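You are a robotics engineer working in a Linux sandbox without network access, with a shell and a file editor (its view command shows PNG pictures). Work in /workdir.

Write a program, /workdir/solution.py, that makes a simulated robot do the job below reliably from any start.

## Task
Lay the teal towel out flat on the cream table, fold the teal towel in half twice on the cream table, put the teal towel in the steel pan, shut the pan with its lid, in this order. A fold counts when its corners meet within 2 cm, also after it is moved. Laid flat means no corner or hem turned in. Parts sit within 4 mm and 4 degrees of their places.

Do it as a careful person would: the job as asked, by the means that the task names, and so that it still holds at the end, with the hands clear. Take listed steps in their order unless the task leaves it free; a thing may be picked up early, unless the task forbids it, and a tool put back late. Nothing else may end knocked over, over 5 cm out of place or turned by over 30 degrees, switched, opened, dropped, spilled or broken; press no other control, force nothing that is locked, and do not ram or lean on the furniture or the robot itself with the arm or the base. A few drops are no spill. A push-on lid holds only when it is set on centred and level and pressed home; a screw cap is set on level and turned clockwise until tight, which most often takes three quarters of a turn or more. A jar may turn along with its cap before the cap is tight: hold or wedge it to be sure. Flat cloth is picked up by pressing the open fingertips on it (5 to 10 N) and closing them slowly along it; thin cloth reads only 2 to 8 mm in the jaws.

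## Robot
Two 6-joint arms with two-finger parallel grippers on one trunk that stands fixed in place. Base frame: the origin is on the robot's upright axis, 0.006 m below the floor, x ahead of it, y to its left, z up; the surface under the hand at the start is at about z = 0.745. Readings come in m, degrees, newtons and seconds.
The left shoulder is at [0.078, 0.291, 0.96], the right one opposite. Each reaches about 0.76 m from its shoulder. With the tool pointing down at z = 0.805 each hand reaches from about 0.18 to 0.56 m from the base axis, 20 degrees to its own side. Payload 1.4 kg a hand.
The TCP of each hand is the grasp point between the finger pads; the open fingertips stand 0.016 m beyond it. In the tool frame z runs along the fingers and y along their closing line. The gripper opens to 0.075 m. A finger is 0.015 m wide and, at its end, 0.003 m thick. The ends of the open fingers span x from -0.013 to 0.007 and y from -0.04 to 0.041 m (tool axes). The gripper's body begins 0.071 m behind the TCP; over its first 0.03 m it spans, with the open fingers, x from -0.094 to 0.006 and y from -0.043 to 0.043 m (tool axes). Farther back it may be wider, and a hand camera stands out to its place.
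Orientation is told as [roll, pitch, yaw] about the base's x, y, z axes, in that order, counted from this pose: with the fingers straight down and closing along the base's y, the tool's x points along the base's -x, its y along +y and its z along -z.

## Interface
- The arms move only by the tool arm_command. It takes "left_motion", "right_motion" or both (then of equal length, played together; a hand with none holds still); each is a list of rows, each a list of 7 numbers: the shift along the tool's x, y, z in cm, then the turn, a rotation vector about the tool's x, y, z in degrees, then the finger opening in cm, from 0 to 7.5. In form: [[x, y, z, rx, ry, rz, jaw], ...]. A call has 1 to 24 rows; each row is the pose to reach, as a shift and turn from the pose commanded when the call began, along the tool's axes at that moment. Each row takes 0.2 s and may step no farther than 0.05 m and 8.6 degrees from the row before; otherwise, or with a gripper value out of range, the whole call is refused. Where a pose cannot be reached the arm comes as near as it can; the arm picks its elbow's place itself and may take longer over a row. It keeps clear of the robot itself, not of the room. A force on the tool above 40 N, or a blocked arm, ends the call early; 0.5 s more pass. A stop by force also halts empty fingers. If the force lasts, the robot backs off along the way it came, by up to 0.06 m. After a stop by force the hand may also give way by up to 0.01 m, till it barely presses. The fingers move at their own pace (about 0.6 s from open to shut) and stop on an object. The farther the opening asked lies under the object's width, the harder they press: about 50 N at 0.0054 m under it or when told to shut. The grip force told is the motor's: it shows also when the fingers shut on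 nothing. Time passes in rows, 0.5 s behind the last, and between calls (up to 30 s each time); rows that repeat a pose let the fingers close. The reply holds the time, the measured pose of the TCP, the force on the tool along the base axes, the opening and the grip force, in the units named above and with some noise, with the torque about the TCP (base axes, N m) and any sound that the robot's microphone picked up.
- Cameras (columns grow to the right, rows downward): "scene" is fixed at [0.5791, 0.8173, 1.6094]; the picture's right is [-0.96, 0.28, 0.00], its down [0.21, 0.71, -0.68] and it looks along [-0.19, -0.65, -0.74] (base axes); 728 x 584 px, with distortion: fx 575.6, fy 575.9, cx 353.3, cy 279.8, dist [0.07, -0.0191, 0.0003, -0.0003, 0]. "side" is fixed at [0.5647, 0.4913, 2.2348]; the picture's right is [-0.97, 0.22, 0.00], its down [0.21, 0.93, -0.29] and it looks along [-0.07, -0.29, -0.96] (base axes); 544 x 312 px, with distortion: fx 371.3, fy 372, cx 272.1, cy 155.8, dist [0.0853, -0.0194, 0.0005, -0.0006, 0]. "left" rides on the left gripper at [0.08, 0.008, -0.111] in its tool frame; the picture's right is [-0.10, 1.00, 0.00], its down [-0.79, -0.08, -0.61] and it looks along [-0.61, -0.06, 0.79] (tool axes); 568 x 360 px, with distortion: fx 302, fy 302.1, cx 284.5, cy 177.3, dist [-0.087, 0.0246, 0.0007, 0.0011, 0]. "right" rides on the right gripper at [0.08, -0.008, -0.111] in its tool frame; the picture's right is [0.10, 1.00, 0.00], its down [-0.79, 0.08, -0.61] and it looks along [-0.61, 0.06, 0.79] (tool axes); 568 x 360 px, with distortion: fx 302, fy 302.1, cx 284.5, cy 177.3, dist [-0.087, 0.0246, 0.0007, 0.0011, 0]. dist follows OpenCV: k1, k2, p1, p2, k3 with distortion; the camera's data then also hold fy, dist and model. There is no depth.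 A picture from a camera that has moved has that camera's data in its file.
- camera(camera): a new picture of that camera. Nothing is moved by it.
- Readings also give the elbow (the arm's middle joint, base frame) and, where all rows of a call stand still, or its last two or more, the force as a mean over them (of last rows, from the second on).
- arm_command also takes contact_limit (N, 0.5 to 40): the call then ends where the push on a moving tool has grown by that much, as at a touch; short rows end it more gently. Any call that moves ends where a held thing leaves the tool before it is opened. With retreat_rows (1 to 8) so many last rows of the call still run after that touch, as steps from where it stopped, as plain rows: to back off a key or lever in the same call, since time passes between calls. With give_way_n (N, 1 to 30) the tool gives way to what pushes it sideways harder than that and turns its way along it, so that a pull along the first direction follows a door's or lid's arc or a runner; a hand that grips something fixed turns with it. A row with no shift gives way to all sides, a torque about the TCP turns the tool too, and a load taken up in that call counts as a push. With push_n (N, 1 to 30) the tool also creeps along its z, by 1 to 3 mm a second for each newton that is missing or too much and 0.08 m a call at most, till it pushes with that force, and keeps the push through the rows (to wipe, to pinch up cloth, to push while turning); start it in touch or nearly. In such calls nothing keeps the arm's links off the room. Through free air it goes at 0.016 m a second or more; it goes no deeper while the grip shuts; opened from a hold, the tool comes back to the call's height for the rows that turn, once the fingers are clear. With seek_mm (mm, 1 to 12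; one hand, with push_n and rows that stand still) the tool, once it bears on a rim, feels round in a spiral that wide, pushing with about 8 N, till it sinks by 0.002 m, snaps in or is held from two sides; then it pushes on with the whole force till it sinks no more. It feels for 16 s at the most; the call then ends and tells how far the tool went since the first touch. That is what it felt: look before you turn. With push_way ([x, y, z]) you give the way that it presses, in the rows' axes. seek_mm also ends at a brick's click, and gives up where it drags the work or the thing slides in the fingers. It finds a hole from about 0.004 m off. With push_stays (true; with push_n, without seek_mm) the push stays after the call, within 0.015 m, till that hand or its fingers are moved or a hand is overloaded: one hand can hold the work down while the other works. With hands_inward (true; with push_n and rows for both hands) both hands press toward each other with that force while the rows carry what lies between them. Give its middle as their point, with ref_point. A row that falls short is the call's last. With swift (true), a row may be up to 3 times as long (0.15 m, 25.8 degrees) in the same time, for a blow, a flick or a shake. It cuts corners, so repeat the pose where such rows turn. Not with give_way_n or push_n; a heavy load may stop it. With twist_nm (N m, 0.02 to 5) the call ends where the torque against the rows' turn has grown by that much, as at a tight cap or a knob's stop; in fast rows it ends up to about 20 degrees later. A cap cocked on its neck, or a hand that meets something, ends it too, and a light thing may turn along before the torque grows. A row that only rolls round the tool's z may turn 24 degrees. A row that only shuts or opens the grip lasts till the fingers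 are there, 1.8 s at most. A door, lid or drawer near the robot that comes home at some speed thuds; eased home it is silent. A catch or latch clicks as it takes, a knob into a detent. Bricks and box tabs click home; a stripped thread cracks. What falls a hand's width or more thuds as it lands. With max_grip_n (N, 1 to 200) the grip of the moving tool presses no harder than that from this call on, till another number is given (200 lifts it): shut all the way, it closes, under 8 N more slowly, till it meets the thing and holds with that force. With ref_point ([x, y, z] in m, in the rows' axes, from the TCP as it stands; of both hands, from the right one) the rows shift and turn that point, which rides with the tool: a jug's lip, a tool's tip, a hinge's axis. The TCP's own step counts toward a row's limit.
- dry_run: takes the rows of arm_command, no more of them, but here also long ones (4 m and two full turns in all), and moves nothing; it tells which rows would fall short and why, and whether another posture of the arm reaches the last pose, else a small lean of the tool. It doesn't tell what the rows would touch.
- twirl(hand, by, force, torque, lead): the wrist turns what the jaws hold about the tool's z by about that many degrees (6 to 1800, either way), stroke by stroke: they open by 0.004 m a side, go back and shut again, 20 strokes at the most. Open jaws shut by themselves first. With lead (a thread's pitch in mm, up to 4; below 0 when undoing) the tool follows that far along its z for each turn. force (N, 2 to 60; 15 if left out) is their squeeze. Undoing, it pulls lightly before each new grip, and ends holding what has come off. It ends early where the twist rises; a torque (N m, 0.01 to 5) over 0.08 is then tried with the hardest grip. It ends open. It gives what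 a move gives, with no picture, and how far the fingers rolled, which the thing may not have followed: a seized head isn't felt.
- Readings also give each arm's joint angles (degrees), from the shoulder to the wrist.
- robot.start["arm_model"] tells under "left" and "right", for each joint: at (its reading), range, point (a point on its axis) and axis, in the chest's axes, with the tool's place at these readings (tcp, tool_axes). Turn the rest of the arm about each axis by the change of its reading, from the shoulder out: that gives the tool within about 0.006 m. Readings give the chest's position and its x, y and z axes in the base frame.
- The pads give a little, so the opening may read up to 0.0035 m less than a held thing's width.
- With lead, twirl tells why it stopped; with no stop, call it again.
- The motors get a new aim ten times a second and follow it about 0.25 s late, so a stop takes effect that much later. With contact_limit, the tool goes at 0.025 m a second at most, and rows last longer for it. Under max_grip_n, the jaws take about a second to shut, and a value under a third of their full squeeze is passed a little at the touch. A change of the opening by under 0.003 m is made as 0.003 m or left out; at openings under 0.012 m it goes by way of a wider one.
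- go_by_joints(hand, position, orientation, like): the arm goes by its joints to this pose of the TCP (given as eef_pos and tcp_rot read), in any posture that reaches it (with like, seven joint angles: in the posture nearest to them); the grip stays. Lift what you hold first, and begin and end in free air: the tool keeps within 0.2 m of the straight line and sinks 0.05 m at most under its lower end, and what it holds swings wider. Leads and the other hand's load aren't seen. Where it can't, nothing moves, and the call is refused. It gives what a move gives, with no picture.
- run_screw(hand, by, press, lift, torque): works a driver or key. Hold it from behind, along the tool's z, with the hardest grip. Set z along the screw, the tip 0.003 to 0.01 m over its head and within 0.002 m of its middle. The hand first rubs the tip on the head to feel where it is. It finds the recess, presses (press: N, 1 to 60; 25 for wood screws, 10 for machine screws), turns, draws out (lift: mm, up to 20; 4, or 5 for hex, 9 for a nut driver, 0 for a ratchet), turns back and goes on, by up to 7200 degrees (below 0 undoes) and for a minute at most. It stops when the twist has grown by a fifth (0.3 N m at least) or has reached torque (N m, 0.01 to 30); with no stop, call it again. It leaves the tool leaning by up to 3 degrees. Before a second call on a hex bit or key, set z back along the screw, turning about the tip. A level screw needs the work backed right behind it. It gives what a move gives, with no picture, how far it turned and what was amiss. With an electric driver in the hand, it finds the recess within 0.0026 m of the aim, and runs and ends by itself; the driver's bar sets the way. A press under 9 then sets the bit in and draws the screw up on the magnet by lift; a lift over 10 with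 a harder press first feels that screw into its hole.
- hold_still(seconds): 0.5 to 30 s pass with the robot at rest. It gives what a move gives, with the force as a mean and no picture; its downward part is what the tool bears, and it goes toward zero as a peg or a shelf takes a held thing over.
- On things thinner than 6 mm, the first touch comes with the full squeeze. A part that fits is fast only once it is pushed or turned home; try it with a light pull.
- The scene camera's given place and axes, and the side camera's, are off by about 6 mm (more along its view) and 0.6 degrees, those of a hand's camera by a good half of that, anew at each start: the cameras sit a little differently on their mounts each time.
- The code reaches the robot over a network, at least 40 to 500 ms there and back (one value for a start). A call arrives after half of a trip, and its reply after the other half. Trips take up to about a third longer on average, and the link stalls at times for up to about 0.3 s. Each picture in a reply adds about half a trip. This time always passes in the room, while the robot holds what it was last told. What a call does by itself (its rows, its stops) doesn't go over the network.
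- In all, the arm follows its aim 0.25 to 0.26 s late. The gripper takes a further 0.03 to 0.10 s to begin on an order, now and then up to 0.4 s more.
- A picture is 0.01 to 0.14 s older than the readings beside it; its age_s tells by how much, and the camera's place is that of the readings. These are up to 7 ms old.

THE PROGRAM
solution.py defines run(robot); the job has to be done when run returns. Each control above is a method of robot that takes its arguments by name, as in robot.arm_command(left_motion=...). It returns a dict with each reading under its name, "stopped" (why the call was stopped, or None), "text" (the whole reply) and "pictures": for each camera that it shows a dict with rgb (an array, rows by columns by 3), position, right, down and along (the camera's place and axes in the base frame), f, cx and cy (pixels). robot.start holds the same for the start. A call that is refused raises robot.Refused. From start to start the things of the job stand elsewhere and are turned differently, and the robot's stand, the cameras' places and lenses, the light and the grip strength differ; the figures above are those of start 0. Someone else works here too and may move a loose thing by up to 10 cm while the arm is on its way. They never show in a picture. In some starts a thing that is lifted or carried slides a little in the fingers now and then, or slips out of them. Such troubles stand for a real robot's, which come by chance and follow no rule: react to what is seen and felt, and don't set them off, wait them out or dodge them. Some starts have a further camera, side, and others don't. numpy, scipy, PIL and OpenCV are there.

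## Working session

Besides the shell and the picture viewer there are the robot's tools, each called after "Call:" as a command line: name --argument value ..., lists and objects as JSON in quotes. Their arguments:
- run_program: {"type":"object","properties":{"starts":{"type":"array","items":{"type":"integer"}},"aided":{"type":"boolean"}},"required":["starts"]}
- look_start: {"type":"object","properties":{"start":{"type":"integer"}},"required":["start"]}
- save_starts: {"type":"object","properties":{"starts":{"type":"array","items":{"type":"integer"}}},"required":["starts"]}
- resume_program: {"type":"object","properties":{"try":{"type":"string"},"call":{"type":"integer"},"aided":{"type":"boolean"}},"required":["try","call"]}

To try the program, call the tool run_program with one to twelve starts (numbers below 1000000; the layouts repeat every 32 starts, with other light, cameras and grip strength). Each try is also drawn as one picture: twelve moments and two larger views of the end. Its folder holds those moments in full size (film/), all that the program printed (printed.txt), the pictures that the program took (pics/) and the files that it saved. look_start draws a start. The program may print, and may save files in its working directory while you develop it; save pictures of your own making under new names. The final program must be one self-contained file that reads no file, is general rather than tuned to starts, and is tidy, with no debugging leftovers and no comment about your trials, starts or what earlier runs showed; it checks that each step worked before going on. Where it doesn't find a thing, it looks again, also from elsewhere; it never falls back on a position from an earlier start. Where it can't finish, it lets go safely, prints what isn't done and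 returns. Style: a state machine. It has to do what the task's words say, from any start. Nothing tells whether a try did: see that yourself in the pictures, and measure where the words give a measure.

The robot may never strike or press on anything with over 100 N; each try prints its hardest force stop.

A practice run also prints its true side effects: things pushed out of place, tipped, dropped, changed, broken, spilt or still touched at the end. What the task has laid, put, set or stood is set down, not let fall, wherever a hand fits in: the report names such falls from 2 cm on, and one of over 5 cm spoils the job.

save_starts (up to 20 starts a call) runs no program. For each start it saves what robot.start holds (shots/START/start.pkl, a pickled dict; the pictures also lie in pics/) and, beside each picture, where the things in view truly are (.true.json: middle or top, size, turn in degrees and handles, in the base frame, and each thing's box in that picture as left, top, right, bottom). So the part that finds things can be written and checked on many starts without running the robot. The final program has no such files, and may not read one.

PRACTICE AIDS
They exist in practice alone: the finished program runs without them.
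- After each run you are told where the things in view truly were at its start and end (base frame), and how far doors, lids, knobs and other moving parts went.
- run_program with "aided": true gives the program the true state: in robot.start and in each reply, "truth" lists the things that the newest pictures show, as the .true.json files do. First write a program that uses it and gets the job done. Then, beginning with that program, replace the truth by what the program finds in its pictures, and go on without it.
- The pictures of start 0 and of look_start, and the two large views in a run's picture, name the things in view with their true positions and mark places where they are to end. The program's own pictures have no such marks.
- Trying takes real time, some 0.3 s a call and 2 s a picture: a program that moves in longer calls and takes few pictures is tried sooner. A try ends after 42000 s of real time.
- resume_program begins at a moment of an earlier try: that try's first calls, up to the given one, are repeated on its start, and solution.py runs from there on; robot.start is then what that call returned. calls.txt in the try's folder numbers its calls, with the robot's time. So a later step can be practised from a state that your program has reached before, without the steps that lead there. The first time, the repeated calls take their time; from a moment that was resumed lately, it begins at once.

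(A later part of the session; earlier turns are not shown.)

```bash
cd /workdir && ls && wc -l src/*.py && cat dev/var.py && cat src/80_job.py
```

```text
__pycache__
dev
pics
runs
shots
solution.py
src
start0
    24 src/00_head.py
   198 src/10_geometry.py
    94 src/20_camera.py
   208 src/30_rigid.py
    62 src/32_table.py
   119 src/35_outline.py
    56 src/37_stack.py
    90 src/40_calibration.py
   236 src/50_body.py
   229 src/60_world.py
   250 src/70_cloth.py
   142 src/72_bundle.py
   288 src/75_lid.py
   580 src/80_job.py
  2576 total
MAX_T=1150;STOP_AT=('fetch_lid',)
def after(job,name,nxt):
    global MAX_T
    if name=='fold_once' and ROBOT.t<1150: MAX_T=max(MAX_T,ROBOT.t+350)
    if nxt is State.GRAB and ROBOT.t>950: return State.FETCH_LID
    return State.TIDY if nxt is State.FETCH_LID and not job.tidied else nxt


# ---------------------------------------------------------------- the job

class State(Enum):
    CALIBRATE = auto()
    CLEAR_SITE = auto()
    INSPECT = auto()
    GRAB = auto()
    TAKE_TAIL = auto()
    HAND_OVER = auto()
    STRETCH = auto()
    TAKE_FLAP = auto()
    TAKE_HEM = auto()
    LAY_OUT = auto()
    SMOOTH = auto()
    FOLD_ONCE = auto()
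    UNFOLD = auto()
    FOLD_AGAIN = auto()
    CHECK_FOLD = auto()
    TIDY = auto()
    DRAG_NEAR = auto()
    STOW = auto()
    CHECK_PAN = auto()
    FETCH_LID = auto()
    SHUT_PAN = auto()
    CHECK_LID = auto()
    FREE_LID = auto()
    RECOVER = auto()
    GIVE_UP = auto()
    DONE = auto()


class Job:
    """The state machine. Each state is the method of its name, which gives the next state."""

    MOST_VISITS, MOST_SECONDS = 120, 7000
    MOST_OFFSET, MOST_SPREAD = 0.0135, 0.018  # between corners, after the first and after the second fold
    MENDABLE_SPREAD = 0.032
    LEAST_HANG, DIAGONAL_HANG = 0.27, 0.445

    def __init__(self, robot):
        self.body = Body(robot)
        self.scene = Scene(self.body)
        self.hands = Hands(self.body, self.scene)
        self.bundle = Bundle(self.body, self.scene, self.hands)
        self.lid = Lid(self.body, self.scene, self.hands)
        self.state = State.CALIBRATE
        self.visits = Counter()
        self.failures = []        # the states that have failed since the last fold, in their order
        self.site = None          # where the towel is worked on
        self.shape = None         # the towel as it was last inspected
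        self.folds = 0            # how many folds it should have
        self.holder = None        # the hand that has held it longer
        self.hang = 0.0           # how far it hung from that hand
        self.tails = 0            # how many lowest corners were taken since it was picked up
        self.hems = []            # the long sides by which it has been laid out: 1 the far one, -1 the near one
        self.end = -1             # at which end the four corners were brought together: 1 the left one, -1 the right one
        self.laid = None          # the place of the twice folded towel; its x axis points to the side with the hems
        self.covered = []         # where its lower corners were seen before the others were laid on them
        self.tidied = 0           # how often its corners have been squeezed together where it lies
        self.missed = []          # where the towel was last tried to be picked up
        self.smoothed = self.stowed = False

    def run(self):
        while self.state is not State.DONE:
            self.visits[self.state] += 1
            if self.visits[self.state] > self.MOST_VISITS or self.body.readings["t"] > self.MOST_SECONDS + 1000 * self.stowed:
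                self.state = State.GIVE_UP
            try:
                self.state = getattr(self, self.state.name.lower())()
            except StepFailed as failure:
                print(f"{self.state.name}: {failure}")
                self.failures.append(self.state)
                self.state = State.RECOVER

    # ---- helpers

    def both(self, *steps, aside=0.0):
        """Ways for both hands from steps of (x on the site, height, span between the hands), no farther than they reach."""
        def places(x, height, span):
            pair = {hand: self.site.to_base([x, aside + SIDE[hand] * span / 2, height]) for hand in HANDS}
            too_far = x > -0.1 and any(length(pair[hand] - SHOULDER[hand]) > 0.71 for hand in HANDS)
            return places(x - 0.01, height, span) if too_far else pair

        return {hand: np.array([places(*step)[hand] for step in steps]) for hand in HANDS}

    def pointing(self, degrees):
        """Yaws that make held corners point outward, by that angle from straight ahead."""
        return {hand: self.site.yaw + SIDE[hand] * degrees * DEG + self.hands.corner_yaw[hand] for hand in HANDS}

    def outline(self, pictures, height, whole=False):
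        return Outline(pictures, self.scene.table_z + height, self.site.p, 0.65, whole)

    def side_view(self, hand, stack):
        """The same layers as seen from low down beyond their end, where the lowest one shows; None if they can't be."""
        picture = self.scene.low_view(hand, stack.corner, stack.out)
        with suppress(StepFailed):
            return picture and Stack(picture, self.scene.table_z + 0.003, stack.corner, stack.out, stack.side)

    def pair(self, hand, corner, out, side, radius=0.05):
        """The outer of two corners that the first fold has brought together, and how far inward of it the other is."""
        above = Stack(self.scene.close_view(hand, corner), self.scene.table_z + 0.008, corner, out, side, radius)
        corner, offset, low = above.corner, np.ptp(above.corners(0.024, CLOTH / 2) @ side), self.side_view(hand, above)
        dbg_pair(above.corner, out, side, offset, low and low.notch())
        if low:
            corner, offset = corner + side * ((low.corner - corner) @ side) / 2, max(offset, low.notch())
        return corner, offset

    def judge_corners(self, shape, hand, if_met):
        """See whether all layers of the twice folded towel end together, as most of three looks show; gives the next state."""
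        corner, out, stacks = shape.corners[1, self.end], self.end * shape.along, []
        self.laid = level_pose(corner - TOWEL_HALF / 2 @ [shape.across, out], self.scene.table_z, shape.yaw)
        for slant in (0.25 * out - 0.2 * shape.across, -0.05 * out + 0.1 * shape.across, 0.25 * out + 0.1 * shape.across):
            stacks.append(Stack(self.scene.close_view(hand, corner, slant), self.scene.table_z + 0.018, corner, out, shape.across))
        gap = np.median([spread(np.vstack([stack.corners(0.045, 0.009), *self.covered])) for stack in stacks])
        low = None if self.in_pan() else self.side_view(hand, stacks[-1])
        dbg("stacks", [mm(spread(stack.corners(0.045, 0.009))) for stack in stacks], [mm(stack.notch()) for stack in stacks])
        dbg_stack(gap, shape, self.end, stacks[-1].notch(), low and low.notch(), 0)
        gap, self.covered = max(gap, (low or stacks[-1]).notch()), []
        if gap < self.MOST_SPREAD:
            return if_met
        return State.TIDY if gap < self.MENDABLE_SPREAD and self.tidied < 2 else self.begin_anew()

    def in_pan(self):
        return outside(self.scene.places["pan"], OUTER_HALF, self.laid.p[:2]) < 0

    def pinch_hem(self, hem):
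        """Pinch both corners of a long side."""
        self.hems.append(hem)
        for hand in HANDS:
            out = unit(hem * self.shape.across + SIDE[hand] * self.shape.along)
            self.hands.pinch_tip(hand, self.shape.corners[hem, SIDE[hand]], out)

    def begin_anew(self):
        self.folds, self.hems = 0, []
        return State.INSPECT

    def hanging_length(self, hand):
        """How far the towel hangs down from a hand, as the other hand sees it; the scene camera adds depth."""
        body, tip, other = self.body, self.body.tip(hand), OTHER[hand]
        body.travel({other: np.r_[bearing(tip - SHOULDER[other]), WATCHING]}, JAW_OPEN)
        body.wait(1.0)
        pictures, grid = [body.look(name) for name in ("scene", other)], plan_grid(tip, 0, 0.12, 0.008)
        depth = (grid - tip[:2]) @ unit((tip - pictures[1].camera.p)[:2])
        for drop in np.arange(0.52, 0.15, -0.005):
            afar, close = (sample(p.towel, p.project(at_height(grid, tip[2] - drop))) > 0 for p in pictures)
            if np.sum(close & (afar & (depth < 0.06) | (np.abs(depth + 0.03) < 0.01))) >= 4:
                dbg("hang", mm(drop), mm(tip - true_corners()[true_corners()[:, 2].argmin()]))
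                return max(drop, self.LEAST_HANG)
        return self.LEAST_HANG

    # ---- states: getting ready

    def calibrate(self):
        self.scene.calibrate()
        return State.CLEAR_SITE

    def clear_site(self):
        """Choose where to work, and move the lid aside if it is in the way."""
        scene = self.scene
        picture = scene.overview((scene.places["lid"].p + scene.places["pan"].p) / 2)
        self.site = choose_site(scene.table, scene.places["pan"])
        move = self.lid.plan_parking(self.site, self.outline(scene.showing_towel([picture]), 0.025, whole=True))
        if move is None:
            return State.INSPECT
        self.lid.shift(move)
        return State.CLEAR_SITE

    def inspect(self):
        """See how the towel lies, and decide from that what comes next."""
        scene, site = self.scene, self.site
        pictures = [scene.overview(site.p)]
        if self.folds < 2:
            pictures += [scene.view(hand, site.to_base([-0.03, SIDE[hand] * 0.14, 0]), 0.4) for hand in HANDS]
        else:
            pictures += [scene.view("right", self.laid.p, 0.4)]
        pictures = scene.showing_towel(pictures)

        def shape_seen(beside=None):
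            return Shape(scene.survey(pictures, CLOTH / 2 * 2 ** self.folds, site.p, beside), site.yaw)

        self.shape = shape = shape_seen(scene.places["pan"] if self.folds or self.hems else None)
        dbg_shape(shape)
        self.folds = next((folds for folds in range(self.folds, 0, -1) if shape.is_neat(folds)), 0)
        if self.folds == 2:
            return State.CHECK_FOLD
        if self.folds == 1:
            return State.UNFOLD if self.failures.count(State.FOLD_AGAIN) > 1 else State.FOLD_AGAIN
        if length(choose_site(scene.table, scene.places["pan"]).p - site.p) > 0.025:
            return State.CLEAR_SITE
        if abs(shape.yaw - site.yaw) < 20 * DEG:
            if not self.smoothed and shape.outline.area > 0.112 and min(shape.widths) < 0.285:
                return State.SMOOTH
            if shape.is_neat(0):
                return State.FOLD_ONCE
        if abs(shape.yaw - site.yaw) < 45 * DEG and shape.open_hem(self.hems):
            return State.TAKE_HEM
        self.shape = shape_seen()
        return State.GRAB

    # ---- states: spreading the towel

    def grab(self):
        """Pinch the heap where it sticks out and a hand gets at it easily; failing that, anywhere."""
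        outline, hands = self.shape.outline, self.hands
        tips = [outline.tip(heading(angle)) for angle in np.arange(0, 360, 30) * DEG]
        inner = [(spot, None) for spot in outline.cells[::len(outline.cells) // 40 + 1] if outline.angle_at(spot, 0.025) > 6]

        def cost(option):
            hand, (spot, out) = option
            crowding = max(0.0, 0.06 - abs(outside(self.scene.places["pan"], OUTER_HALF, spot)))
            overhang = max(0.0, outside(self.scene.table, TABLE_HALF, spot) + 0.02)
            return (0.1 * outline.angle_at(spot) + (out is None) + abs(length(spot - SHOULDER[hand][:2]) - 0.36)
                    + 5 * (crowding + overhang + max(0.0, 0.26 - spot[0]))
                    + 0.6 * sum(length(spot - tried) < 0.05 for tried in self.missed))

        for hand, (spot, out) in sorted(itertools.product(HANDS, tips + inner), key=cost):
            if hands.gets_at(hand, spot if out is None else spot - 0.04 * out):
                self.missed.append(spot)
                self.body.travel({OTHER[hand]: rest_posture(OTHER[hand], 10 * DEG)})
                if out is None:
                    hands.pinch_spot(hand, spot)
                else:
                    hands.pinch_tip(hand, spot, out)
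                self.holder, self.tails, self.missed, self.hems = hand, 0, [], []
                return State.TAKE_TAIL
        raise StepFailed("the towel is out of reach")

    def take_tail(self):
        """Let the towel hang, trail its lowest corner out on the table, and pinch that with the other hand."""
        body, hands, site, hand, other = self.body, self.hands, self.site, self.holder, OTHER[self.holder]
        side, shoulder = SIDE[hand], SHOULDER[hand][:2]
        homeward = np.clip(-side * site.p[1] - 0.03, 0, 0.12)
        start, end = site.to_base([[-0.04, side * (y + homeward), 0] for y in (-0.17, 0.2)])[:, :2]
        start = shoulder + (start - shoulder) * min(1.0, 0.6 / length(start - shoulder))
        way, middle = unit(end - start), 0.65 * start + 0.35 * end
        hands.carry({hand: [body.tip(hand) + UP * 0.05] + [at_height(middle, site.p[2] + z) for z in (0.36, 0.57)]},
                    0.5, self.pointing(135))
        self.hang = self.hanging_length(hand)
        body.travel({other: rest_posture(other, 15 * DEG)})
        travel = np.linspace(0, length(end - start), 4)
        heights = np.sqrt(np.maximum((self.hang + np.array([0.04, -0.03, -0.035, -0.035])) ** 2 - travel ** 2, 0.12 ** 2))
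        path = np.column_stack([start + travel[:, None] * way, site.p[2] + heights])
        hands.carry({hand: np.vstack([path, at_height(end, site.p[2] + min(heights[-1], 0.19))])}, 0.6)

        def tail():
            return self.outline([self.scene.view(other, start + 0.08 * way, 0.33)], CLOTH, whole=True).tip(-way)

        self.tails += 1
        if self.hang > self.DIAGONAL_HANG or self.tails > 1:
            tip, out = tail()
            if length(tip - end) > 0.27:
                hands.pinch_lone_tip(other, tip, out)
                return State.STRETCH
        hands.carry({hand: [at_height(end + 0.02 * way, site.p[2] + 0.035)]})
        hands.let_go({hand: UP * 0.12})
        body.travel({hand: rest_posture(hand, 15 * DEG)}, JAW_OPEN)
        hands.pinch_lone_tip(other, *tail())
        self.holder = other
        return State.TAKE_TAIL

    def hand_over(self):
        """Go on with the corner just taken, and give up the older grip."""
        old, new = self.holder, OTHER[self.holder]
        side = SIDE[old]
        self.hands.carry({new: self.site.to_base([[-0.04, -side * 0.05, 0.36]]),
                          old: self.site.to_base([[-0.04, side * 0.15, 0.36 - 0.4 * self.hang]])}, yaws=self.pointing(135))
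        self.hands.let_go({old: self.site.axes @ [0, side * 0.09, 0.03]})
        self.body.travel({old: rest_posture(old, 10 * DEG)}, JAW_OPEN)
        self.holder = new
        return State.TAKE_TAIL

    def stretch(self):
        """Pull the towel taut between the hands: the span tells whether they hold opposite corners."""
        self.hands.carry(self.both((-0.06, 0.28, 0.3), (-0.11, 0.3, 0.36)), yaws=self.pointing(110))
< truncated lines 308-329 >
...  if np.all(length(outline.cut_off - corner) > 0.012):
                    tips[hand] = corner

        def contrast(hand):
            way = unit(ends[OTHER[hand]] - SIDE[hand] * 0.03 * along - tips[hand])
            return sum(hem_contrast(p, site.p[2] + 1.5 * CLOTH, tips[hand] + 0.14 * way, tips[hand] + 0.24 * way) for p in pictures)

        hand = max(HANDS, key=contrast)
        dbg("contrast", np.array([contrast(h) for h in HANDS], float))
        self.hands.let_go({hand: site.axes @ [0, SIDE[hand] * 0.03, 0.1]})
        self.hands.pinch_tip(hand, tips[hand], outs[hand])
        self.hems = [-1]
        return State.LAY_OUT

    def take_hem(self):
        self.pinch_hem(self.shape.open_hem(self.hems))
        return State.LAY_OUT

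    def lay_out(self):
        """Let the towel hang from a long side, draw it out over the table, and smooth the held corners."""
        hands, hem = self.hands, self.hems[-1]
        hands.carry(self.both((0, 0.2, 0.31), (0.03 - 0.14 * hem, 0.34, 0.33)), 0.6, self.pointing(90 - 45 * hem))
        span = hands.tighten(0.47)
        dbg("span", span)
        if not 0.33 < span < 0.43:
            raise StepFailed("the hands don't hold a long side")
        steps = ((-0.21, 0.3), (-0.2, 0.26), (-0.12, 0.23), (-0.02, 0.185), (0.075, 0.1), (0.15, 0.02))
        hands.carry(self.both(*[(0.035 + x * hem, height, span) for x, height in steps]), 0.5)
        hands.put_down({hand: (self.site.axes @ [hem * 0.03, SIDE[hand] * 0.025, 0])[:2] for hand in HANDS})
        self.smoothed = False
        return State.INSPECT

    def smooth(self):
        """Draw the corners of one long side outward, which takes the last ridges out."""
        shape = self.shape
        side = 1 if self.site.from_base(at_height(shape.centre, 0))[0] < 0.01 else -1
        self.hands.smooth({hand: shape.corners[side, SIDE[hand]] - 0.022 * (side * shape.across + SIDE[hand] * shape.along) for hand in HANDS},
                          {hand: 0.035 * side * shape.across + 0.012 * SIDE[hand] * shape.along for hand in HANDS})
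        self.smoothed = True
        return State.INSPECT

    # ---- states: folding

    def fold_once(self):
        """Lift the towel by the middles of its short sides, so that it hangs doubled, and draw it down on the table."""
        body, hands, site, corners = self.body, self.hands, self.site, self.shape.corners
        for hand in HANDS:
            hands.pinch_middle(hand, corners[-1, SIDE[hand]], corners[1, SIDE[hand]])
        span = length(body.tip("left") - body.tip("right"))
        room = {name: outside(place, OUTER_HALF, border(site.p, site.yaw, TOWEL_HALF)).min()
                for name, place in self.scene.places.items()}
        aside = -max(0.0, min(0.065 - room["lid"], room["pan"] - 0.012)) if site.p[1] > -0.05 else max(0.0, room["lid"] - 0.01)
        hands.carry(self.both((0.02, 0.12, span), (0.07, 0.2, span), aside=aside), 0.5,
                    {hand: site.yaw - SIDE[hand] * np.pi / 2 for hand in HANDS})
        span = hands.tighten(0.46)
        # While the hems land, the fingers point ahead; else the upper layer, on the inside of the bend, comes out longer.
        steps = np.array([(0.14, 0.17, 80), (0.13, 0.14, 80), (0.06, 0.112, 80), (0.01, 0.075, 65), (-0.04, 0.035, 45), (-0.09, 0.02, 28)])
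        nearer = np.clip(site.p[0] - 0.415, 0, 0.05)
        hands.carry(self.both(*[(x - nearer, height, span) for x, height, _ in steps], aside=aside), 0.4,
                    tipping=np.outer(steps[:, 2] * DEG, -site.axes[:, 1]))
        body.move({hand: [(None, 0.025), (None, 0.04)] + [(body.aimed_pose(hand).shifted(site.axes @ [x, SIDE[hand] * 0.005, z]), 0.04)
                                                          for x, z in ((-0.008, 0.02), (-0.008, 0.05), (0.02, 0.12))] for hand in HANDS}, 0.4)
        self.folds, self.failures, self.hems = 1, [], []
        return State.INSPECT

    def unfold(self):
        """Pinch the corners of the upper layer alone, to lay the doubled towel out again."""
        self.folds, self.hems = 0, []
        self.pinch_hem(1)
        if max(map(self.body.opening, HANDS)) > Hands.THICK:
            raise StepFailed("the lower layer came along")
        return State.LAY_OUT

    def plan_second_fold(self):
        """The grip, how far it drags the towel so that the hands can work at the other end, and its tilt there."""
        hands, corners, options = self.hands, self.shape.corners, []
        stower = self.bundle.stower()
        for hand, lean in itertools.product(HANDS, (0, 6, -6, 12, 20)):
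            grip = EndGrip(hand, int(SIDE[hand]), lean * DEG)
            out = unit(corners[1, grip.end] - corners[1, -grip.end])
            inward = grip.end * leftward(out)
            if hands.can_take(grip, corners[1, grip.end] + inward * grip.FROM_CORNER, out):
                for drag in np.arange(0.03, 0.36, 0.01):
                    corner = corners[1, -grip.end] + out * drag
                    crease = corner + out * TOWEL_HALF[1] + np.outer(np.linspace(0, TOWEL_HALF[0], 8), inward)
                    room = min(outside(place, OUTER_HALF, crease).min() for place in self.scene.places.values())
                    cost = 1.5 * abs(lean) + 600 * max(0.0, 0.012 - room) + 10 * drag
                    options += [(cost + (tilt + 40) ** 2 / 35 + 12 * (taker != stower), grip, out, inward, corner, tilt, taker)
                                for tilt in range(-40, -9, 5) for taker in (stower, hand)]
        for _, grip, out, inward, corner, tilt, taker in sorted(options, key=lambda option: option[0]):
            place = level_pose(corner + TOWEL_HALF / 2 @ [inward, out] + 0.015 * unit(corner - SHOULDER[taker][:2]), self.scene.table_z, bearing(-inward))
            if (hands.can_lay(grip, corner + inward * grip.FROM_CORNER - 0.005 * out, 0.024, bearing(out), tilt)
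                    and any(self.bundle.grips(taker, -grip.end, place))):
                return grip, out, corner, tilt
        raise StepFailed("the towel lies out of reach for the second fold")

    def fold_again(self):
        """Lay one end of the doubled towel on the other, which the free hand watches."""
        body, scene, hands, corners = self.body, self.scene, self.hands, self.shape.corners
        grip, out, target, tilt = self.plan_second_fold()
        hand, other, inward, angle = grip.hand, OTHER[grip.hand], grip.end * leftward(out), bearing(out)

        def lower_corner(near):
            return self.outline([scene.without_walls(body.look(other))], 1.5 * CLOTH).corner(-out - inward, near, 0.11)

        corner, upper_offset = self.pair(hand, corners[1, grip.end], out, -inward)
        if upper_offset > self.MOST_OFFSET:
            return State.UNFOLD
        scene.view(other, corners[1, -grip.end] + 0.03 * out, 0.3)
        corner, edge = hands.take_end(grip, corner, out)
        dbg_held(hand, out)
        # How far the other end follows a short pull tells how deep the fingers hold the towel.
        before, start = lower_corner(corners[1, -grip.end]), body.tip(hand)[:2]
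        taut = (start + out * 0.04, 0.02, angle, grip.TILT)
        hands.carry_end(grip, [(start, 0.025, angle, grip.TILT), taut], 0.5)
        depth = (edge + lower_corner(before) - before - body.tip(hand)[:2]) @ out
        dbg("fold2", hand, round(grip.lean / DEG), tilt, mm(target), "depth", mm(depth), "aside", mm((start - corner) @ inward), "open", body.opening(hand))
        if not 0.007 < depth < 0.0215:
            hands.drop_end(hand, out)
            raise StepFailed("the fingers hold too much or too little of the end")
        top = (target + inward * grip.FROM_CORNER + out * 0.3, 0.21, angle, 0)
        hands.carry_end(grip, [taut, (0.7 * taut[0] + 0.3 * top[0], 0.11, angle, 20), top], 0.5)
        target, lower_offset = self.pair(other, target, -out, -inward, 0.11)
        body.travel({other: rest_posture(other, 10 * DEG)})
        goal = target + inward * ((start - corner) @ inward + (lower_offset - upper_offset) / 2 + 0.004) + out * (depth - 0.013)
        hands.carry_end(grip, [top] + [(goal + out * way, height, angle, share * tilt) for way, height, share in
                                       ((0.128, 0.14, 0.6), (0.048, 0.07, 1), (0.013, 0.04, 1), (0, 0.024, 1))], 0.4)
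        dbg_held(hand, out)
        hands.release(hand, -out, ((0, 0.01), (0, 0.01), (0.02, 0.014), (0.025, 0.08)), 0.03)
        self.folds, self.failures, self.end = 2, [], -grip.end
        self.covered, self.tidied = [target, target + inward * lower_offset], 0
        self.laid = level_pose(target + TOWEL_HALF / 2 @ [inward, out], scene.table_z, bearing(-inward))
        return State.INSPECT

    def check_fold(self):
        return self.judge_corners(self.shape, HANDS[self.end < 0], State.STOW)

    def tidy(self):
        """Squeeze the four corners together."""
        self.tidied += 1
        if not self.bundle.tidy(self.end, self.laid):
            return self.begin_anew()
        return State.CHECK_PAN if self.in_pan() else State.INSPECT

    # ---- states: the pan

    def drag_near(self):
        """Draw the folded towel to where the hand that can reach the pan gets at it."""
        grip, goal = self.bundle.plan_drag(self.end, self.laid)
        dbg("drag", grip, mm(goal.p - self.laid.p), round(goal.yaw / DEG))
        self.bundle.drag(grip, self.laid, goal)
        self.laid = goal
        return State.INSPECT

    def stow(self):
        """Carry the folded towel by its open corner, and lay it down along the pan."""
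        bundle = self.bundle
        self.scene.find("pan")
        plan = bundle.plan(bundle.grips(bundle.stower(), self.end, self.laid))
        if plan is None:
            return State.DRAG_NEAR
        grip, goal, poses = plan
        dbg("stow", grip, mm(goal.p), round(goal.yaw / DEG), round(bundle.landing(grip, goal)[0]))
        place = bundle.take(grip, self.laid)
        if self.body.opening(grip.hand) < bundle.FULL:
            bundle.let_go(grip.hand)
            raise StepFailed("the fingers didn't get hold of all layers")
        self.folds = 0
        bundle.lift(grip, place, poses[0])
        if self.scene.has_moved("pan"):
            plan = bundle.plan([grip])
            if plan is None:
                raise StepFailed("the pan has been moved")
            _, goal, poses = plan
        bundle.lay(grip.hand, poses)
        dbg_end("off", grip, goal)
        self.laid, self.folds, self.tidied = goal, 2, 0
        return State.CHECK_PAN

    def check_pan(self):
        """All of the towel has to lie inside the pan, still folded."""
        scene = self.scene
        pan = scene.find("pan")
        pictures = [scene.without_walls(scene.view("right", pan.p + self.laid.axes[:, 0] * x, 0.42)) for x in (-0.05, 0.06)]
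        shape = Shape(self.outline(pictures, 2 * CLOTH), self.laid.yaw)
        dbg_shape(shape)
        dbg("inpan", mm(self.laid.from_base(at_height(shape.centre, 0))[:2] * [1, self.end]), round(wrap(shape.yaw - self.laid.yaw) / DEG) * self.end, len(shape.outline.cut_off))
        if outside(pan, OUTER_HALF, shape.outline.cells).max() > 0 or not 0.024 < shape.outline.area < 0.038:
            return self.begin_anew()
        return self.judge_corners(shape, "right", State.FETCH_LID)

    def fetch_lid(self):
        """Bring the lid to where one hand can take it to the pan with ease."""
        self.stowed = True
        self.scene.find("lid")
        direct = self.lid.plan_to_pan()
        if direct and (direct.cost < 0.8 or direct.hand == self.scene.nearer_hand(direct.goal.p)):
            return State.SHUT_PAN
        self.lid.shift(self.lid.plan_relay())
        return State.FETCH_LID

    def shut_pan(self):
        self.body.travel({"left": rest_posture("left", 30 * DEG)})
        self.scene.find("pan")
        move = self.lid.plan_to_pan()
        if move is None:
            return State.FETCH_LID
        self.lid.shut(move)
        return State.CHECK_LID

    def check_lid(self):
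        """The lid was felt to sink home; see that it has stayed there, and take the hands clear."""
        knob = self.lid.knob_over_pan()
        dbg_final()
        if knob is not None and length((knob - self.scene.places["pan"].p)[:2]) > 0.025:
            return State.FREE_LID
        for hand in HANDS:
            self.body.draw_in(hand)
        return State.DONE

    def free_lid(self):
        """If the lid has come to lie on the pan without being seated, take it back to the table."""
        knob = None if self.lid.lies_on_table() else self.lid.knob_over_pan()
        if knob is not None:
            pan = self.scene.places["pan"].p
            self.lid.take_off(knob, pan + 0.39 * unit(at_height([0.4, 0.1] - pan[:2], 0)))
        return State.FETCH_LID

    # ---- states: when something went wrong

    def recover(self):
        """Put down what is held, draw the arms in, and go on from what has been done so far."""
        self.free_hands()
        if self.scene.table is None:
            return State.CALIBRATE
        if self.stowed:
            return State.FREE_LID
        failed = self.failures[-1]
        if self.failures.count(failed) % 3 == 0:
            self.begin_anew()
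        if self.folds == 0:
            return State.CLEAR_SITE
        return State.CHECK_PAN if self.folds == 2 and self.in_pan() else State.INSPECT

    def give_up(self):
        self.free_hands()
        steps = ("lay the towel out flat and fold it", "fold it again", "put it in the pan", "shut the pan")
        print("Not done: " + "; ".join(steps[self.folds + self.stowed:]))
        return State.DONE

    def free_hands(self):
        """First the empty hands, so that they are out of the way of the others."""
        body = self.body
        holding = [hand for hand in HANDS if body.holds(hand)]
        self.withdraw([hand for hand in HANDS if hand not in holding])
        with suppress(StepFailed):
            if holding and body.opening(holding[0]) > Lid.KNOB_WIDTHS[0]:
                self.lid.put_back(holding[0])
            elif holding:
                self.put_back(holding)
        self.withdraw(holding)

    def raised(self, hand, height):
        """The place of the fingertips, if they rise to at least that height."""
        tip = self.body.tip(hand)
        return at_height(tip, max(tip[2], self.scene.table_z + height))

    def withdraw(self, hands):
        for hand in hands:
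            with suppress(StepFailed):
                self.hands.let_go({hand: self.raised(hand, 0.16) - self.body.tip(hand)})
        for hand in hands:
            self.body.draw_in(hand)

    def put_back(self, holding):
        """Lay the towel down on the site."""
        ways = self.both(*(((0, 0.45, -0.2), (0, 0.03, 0.26)) if len(holding) == 1 else
                           ((-0.02, 0.3, 0.24), (0.02, 0.03, 0.24))))
        self.hands.carry({hand: np.vstack([self.raised(hand, 0.1), ways[hand]]) for hand in holding}, 0.5)


def run(robot):
    Job(robot).run()
```

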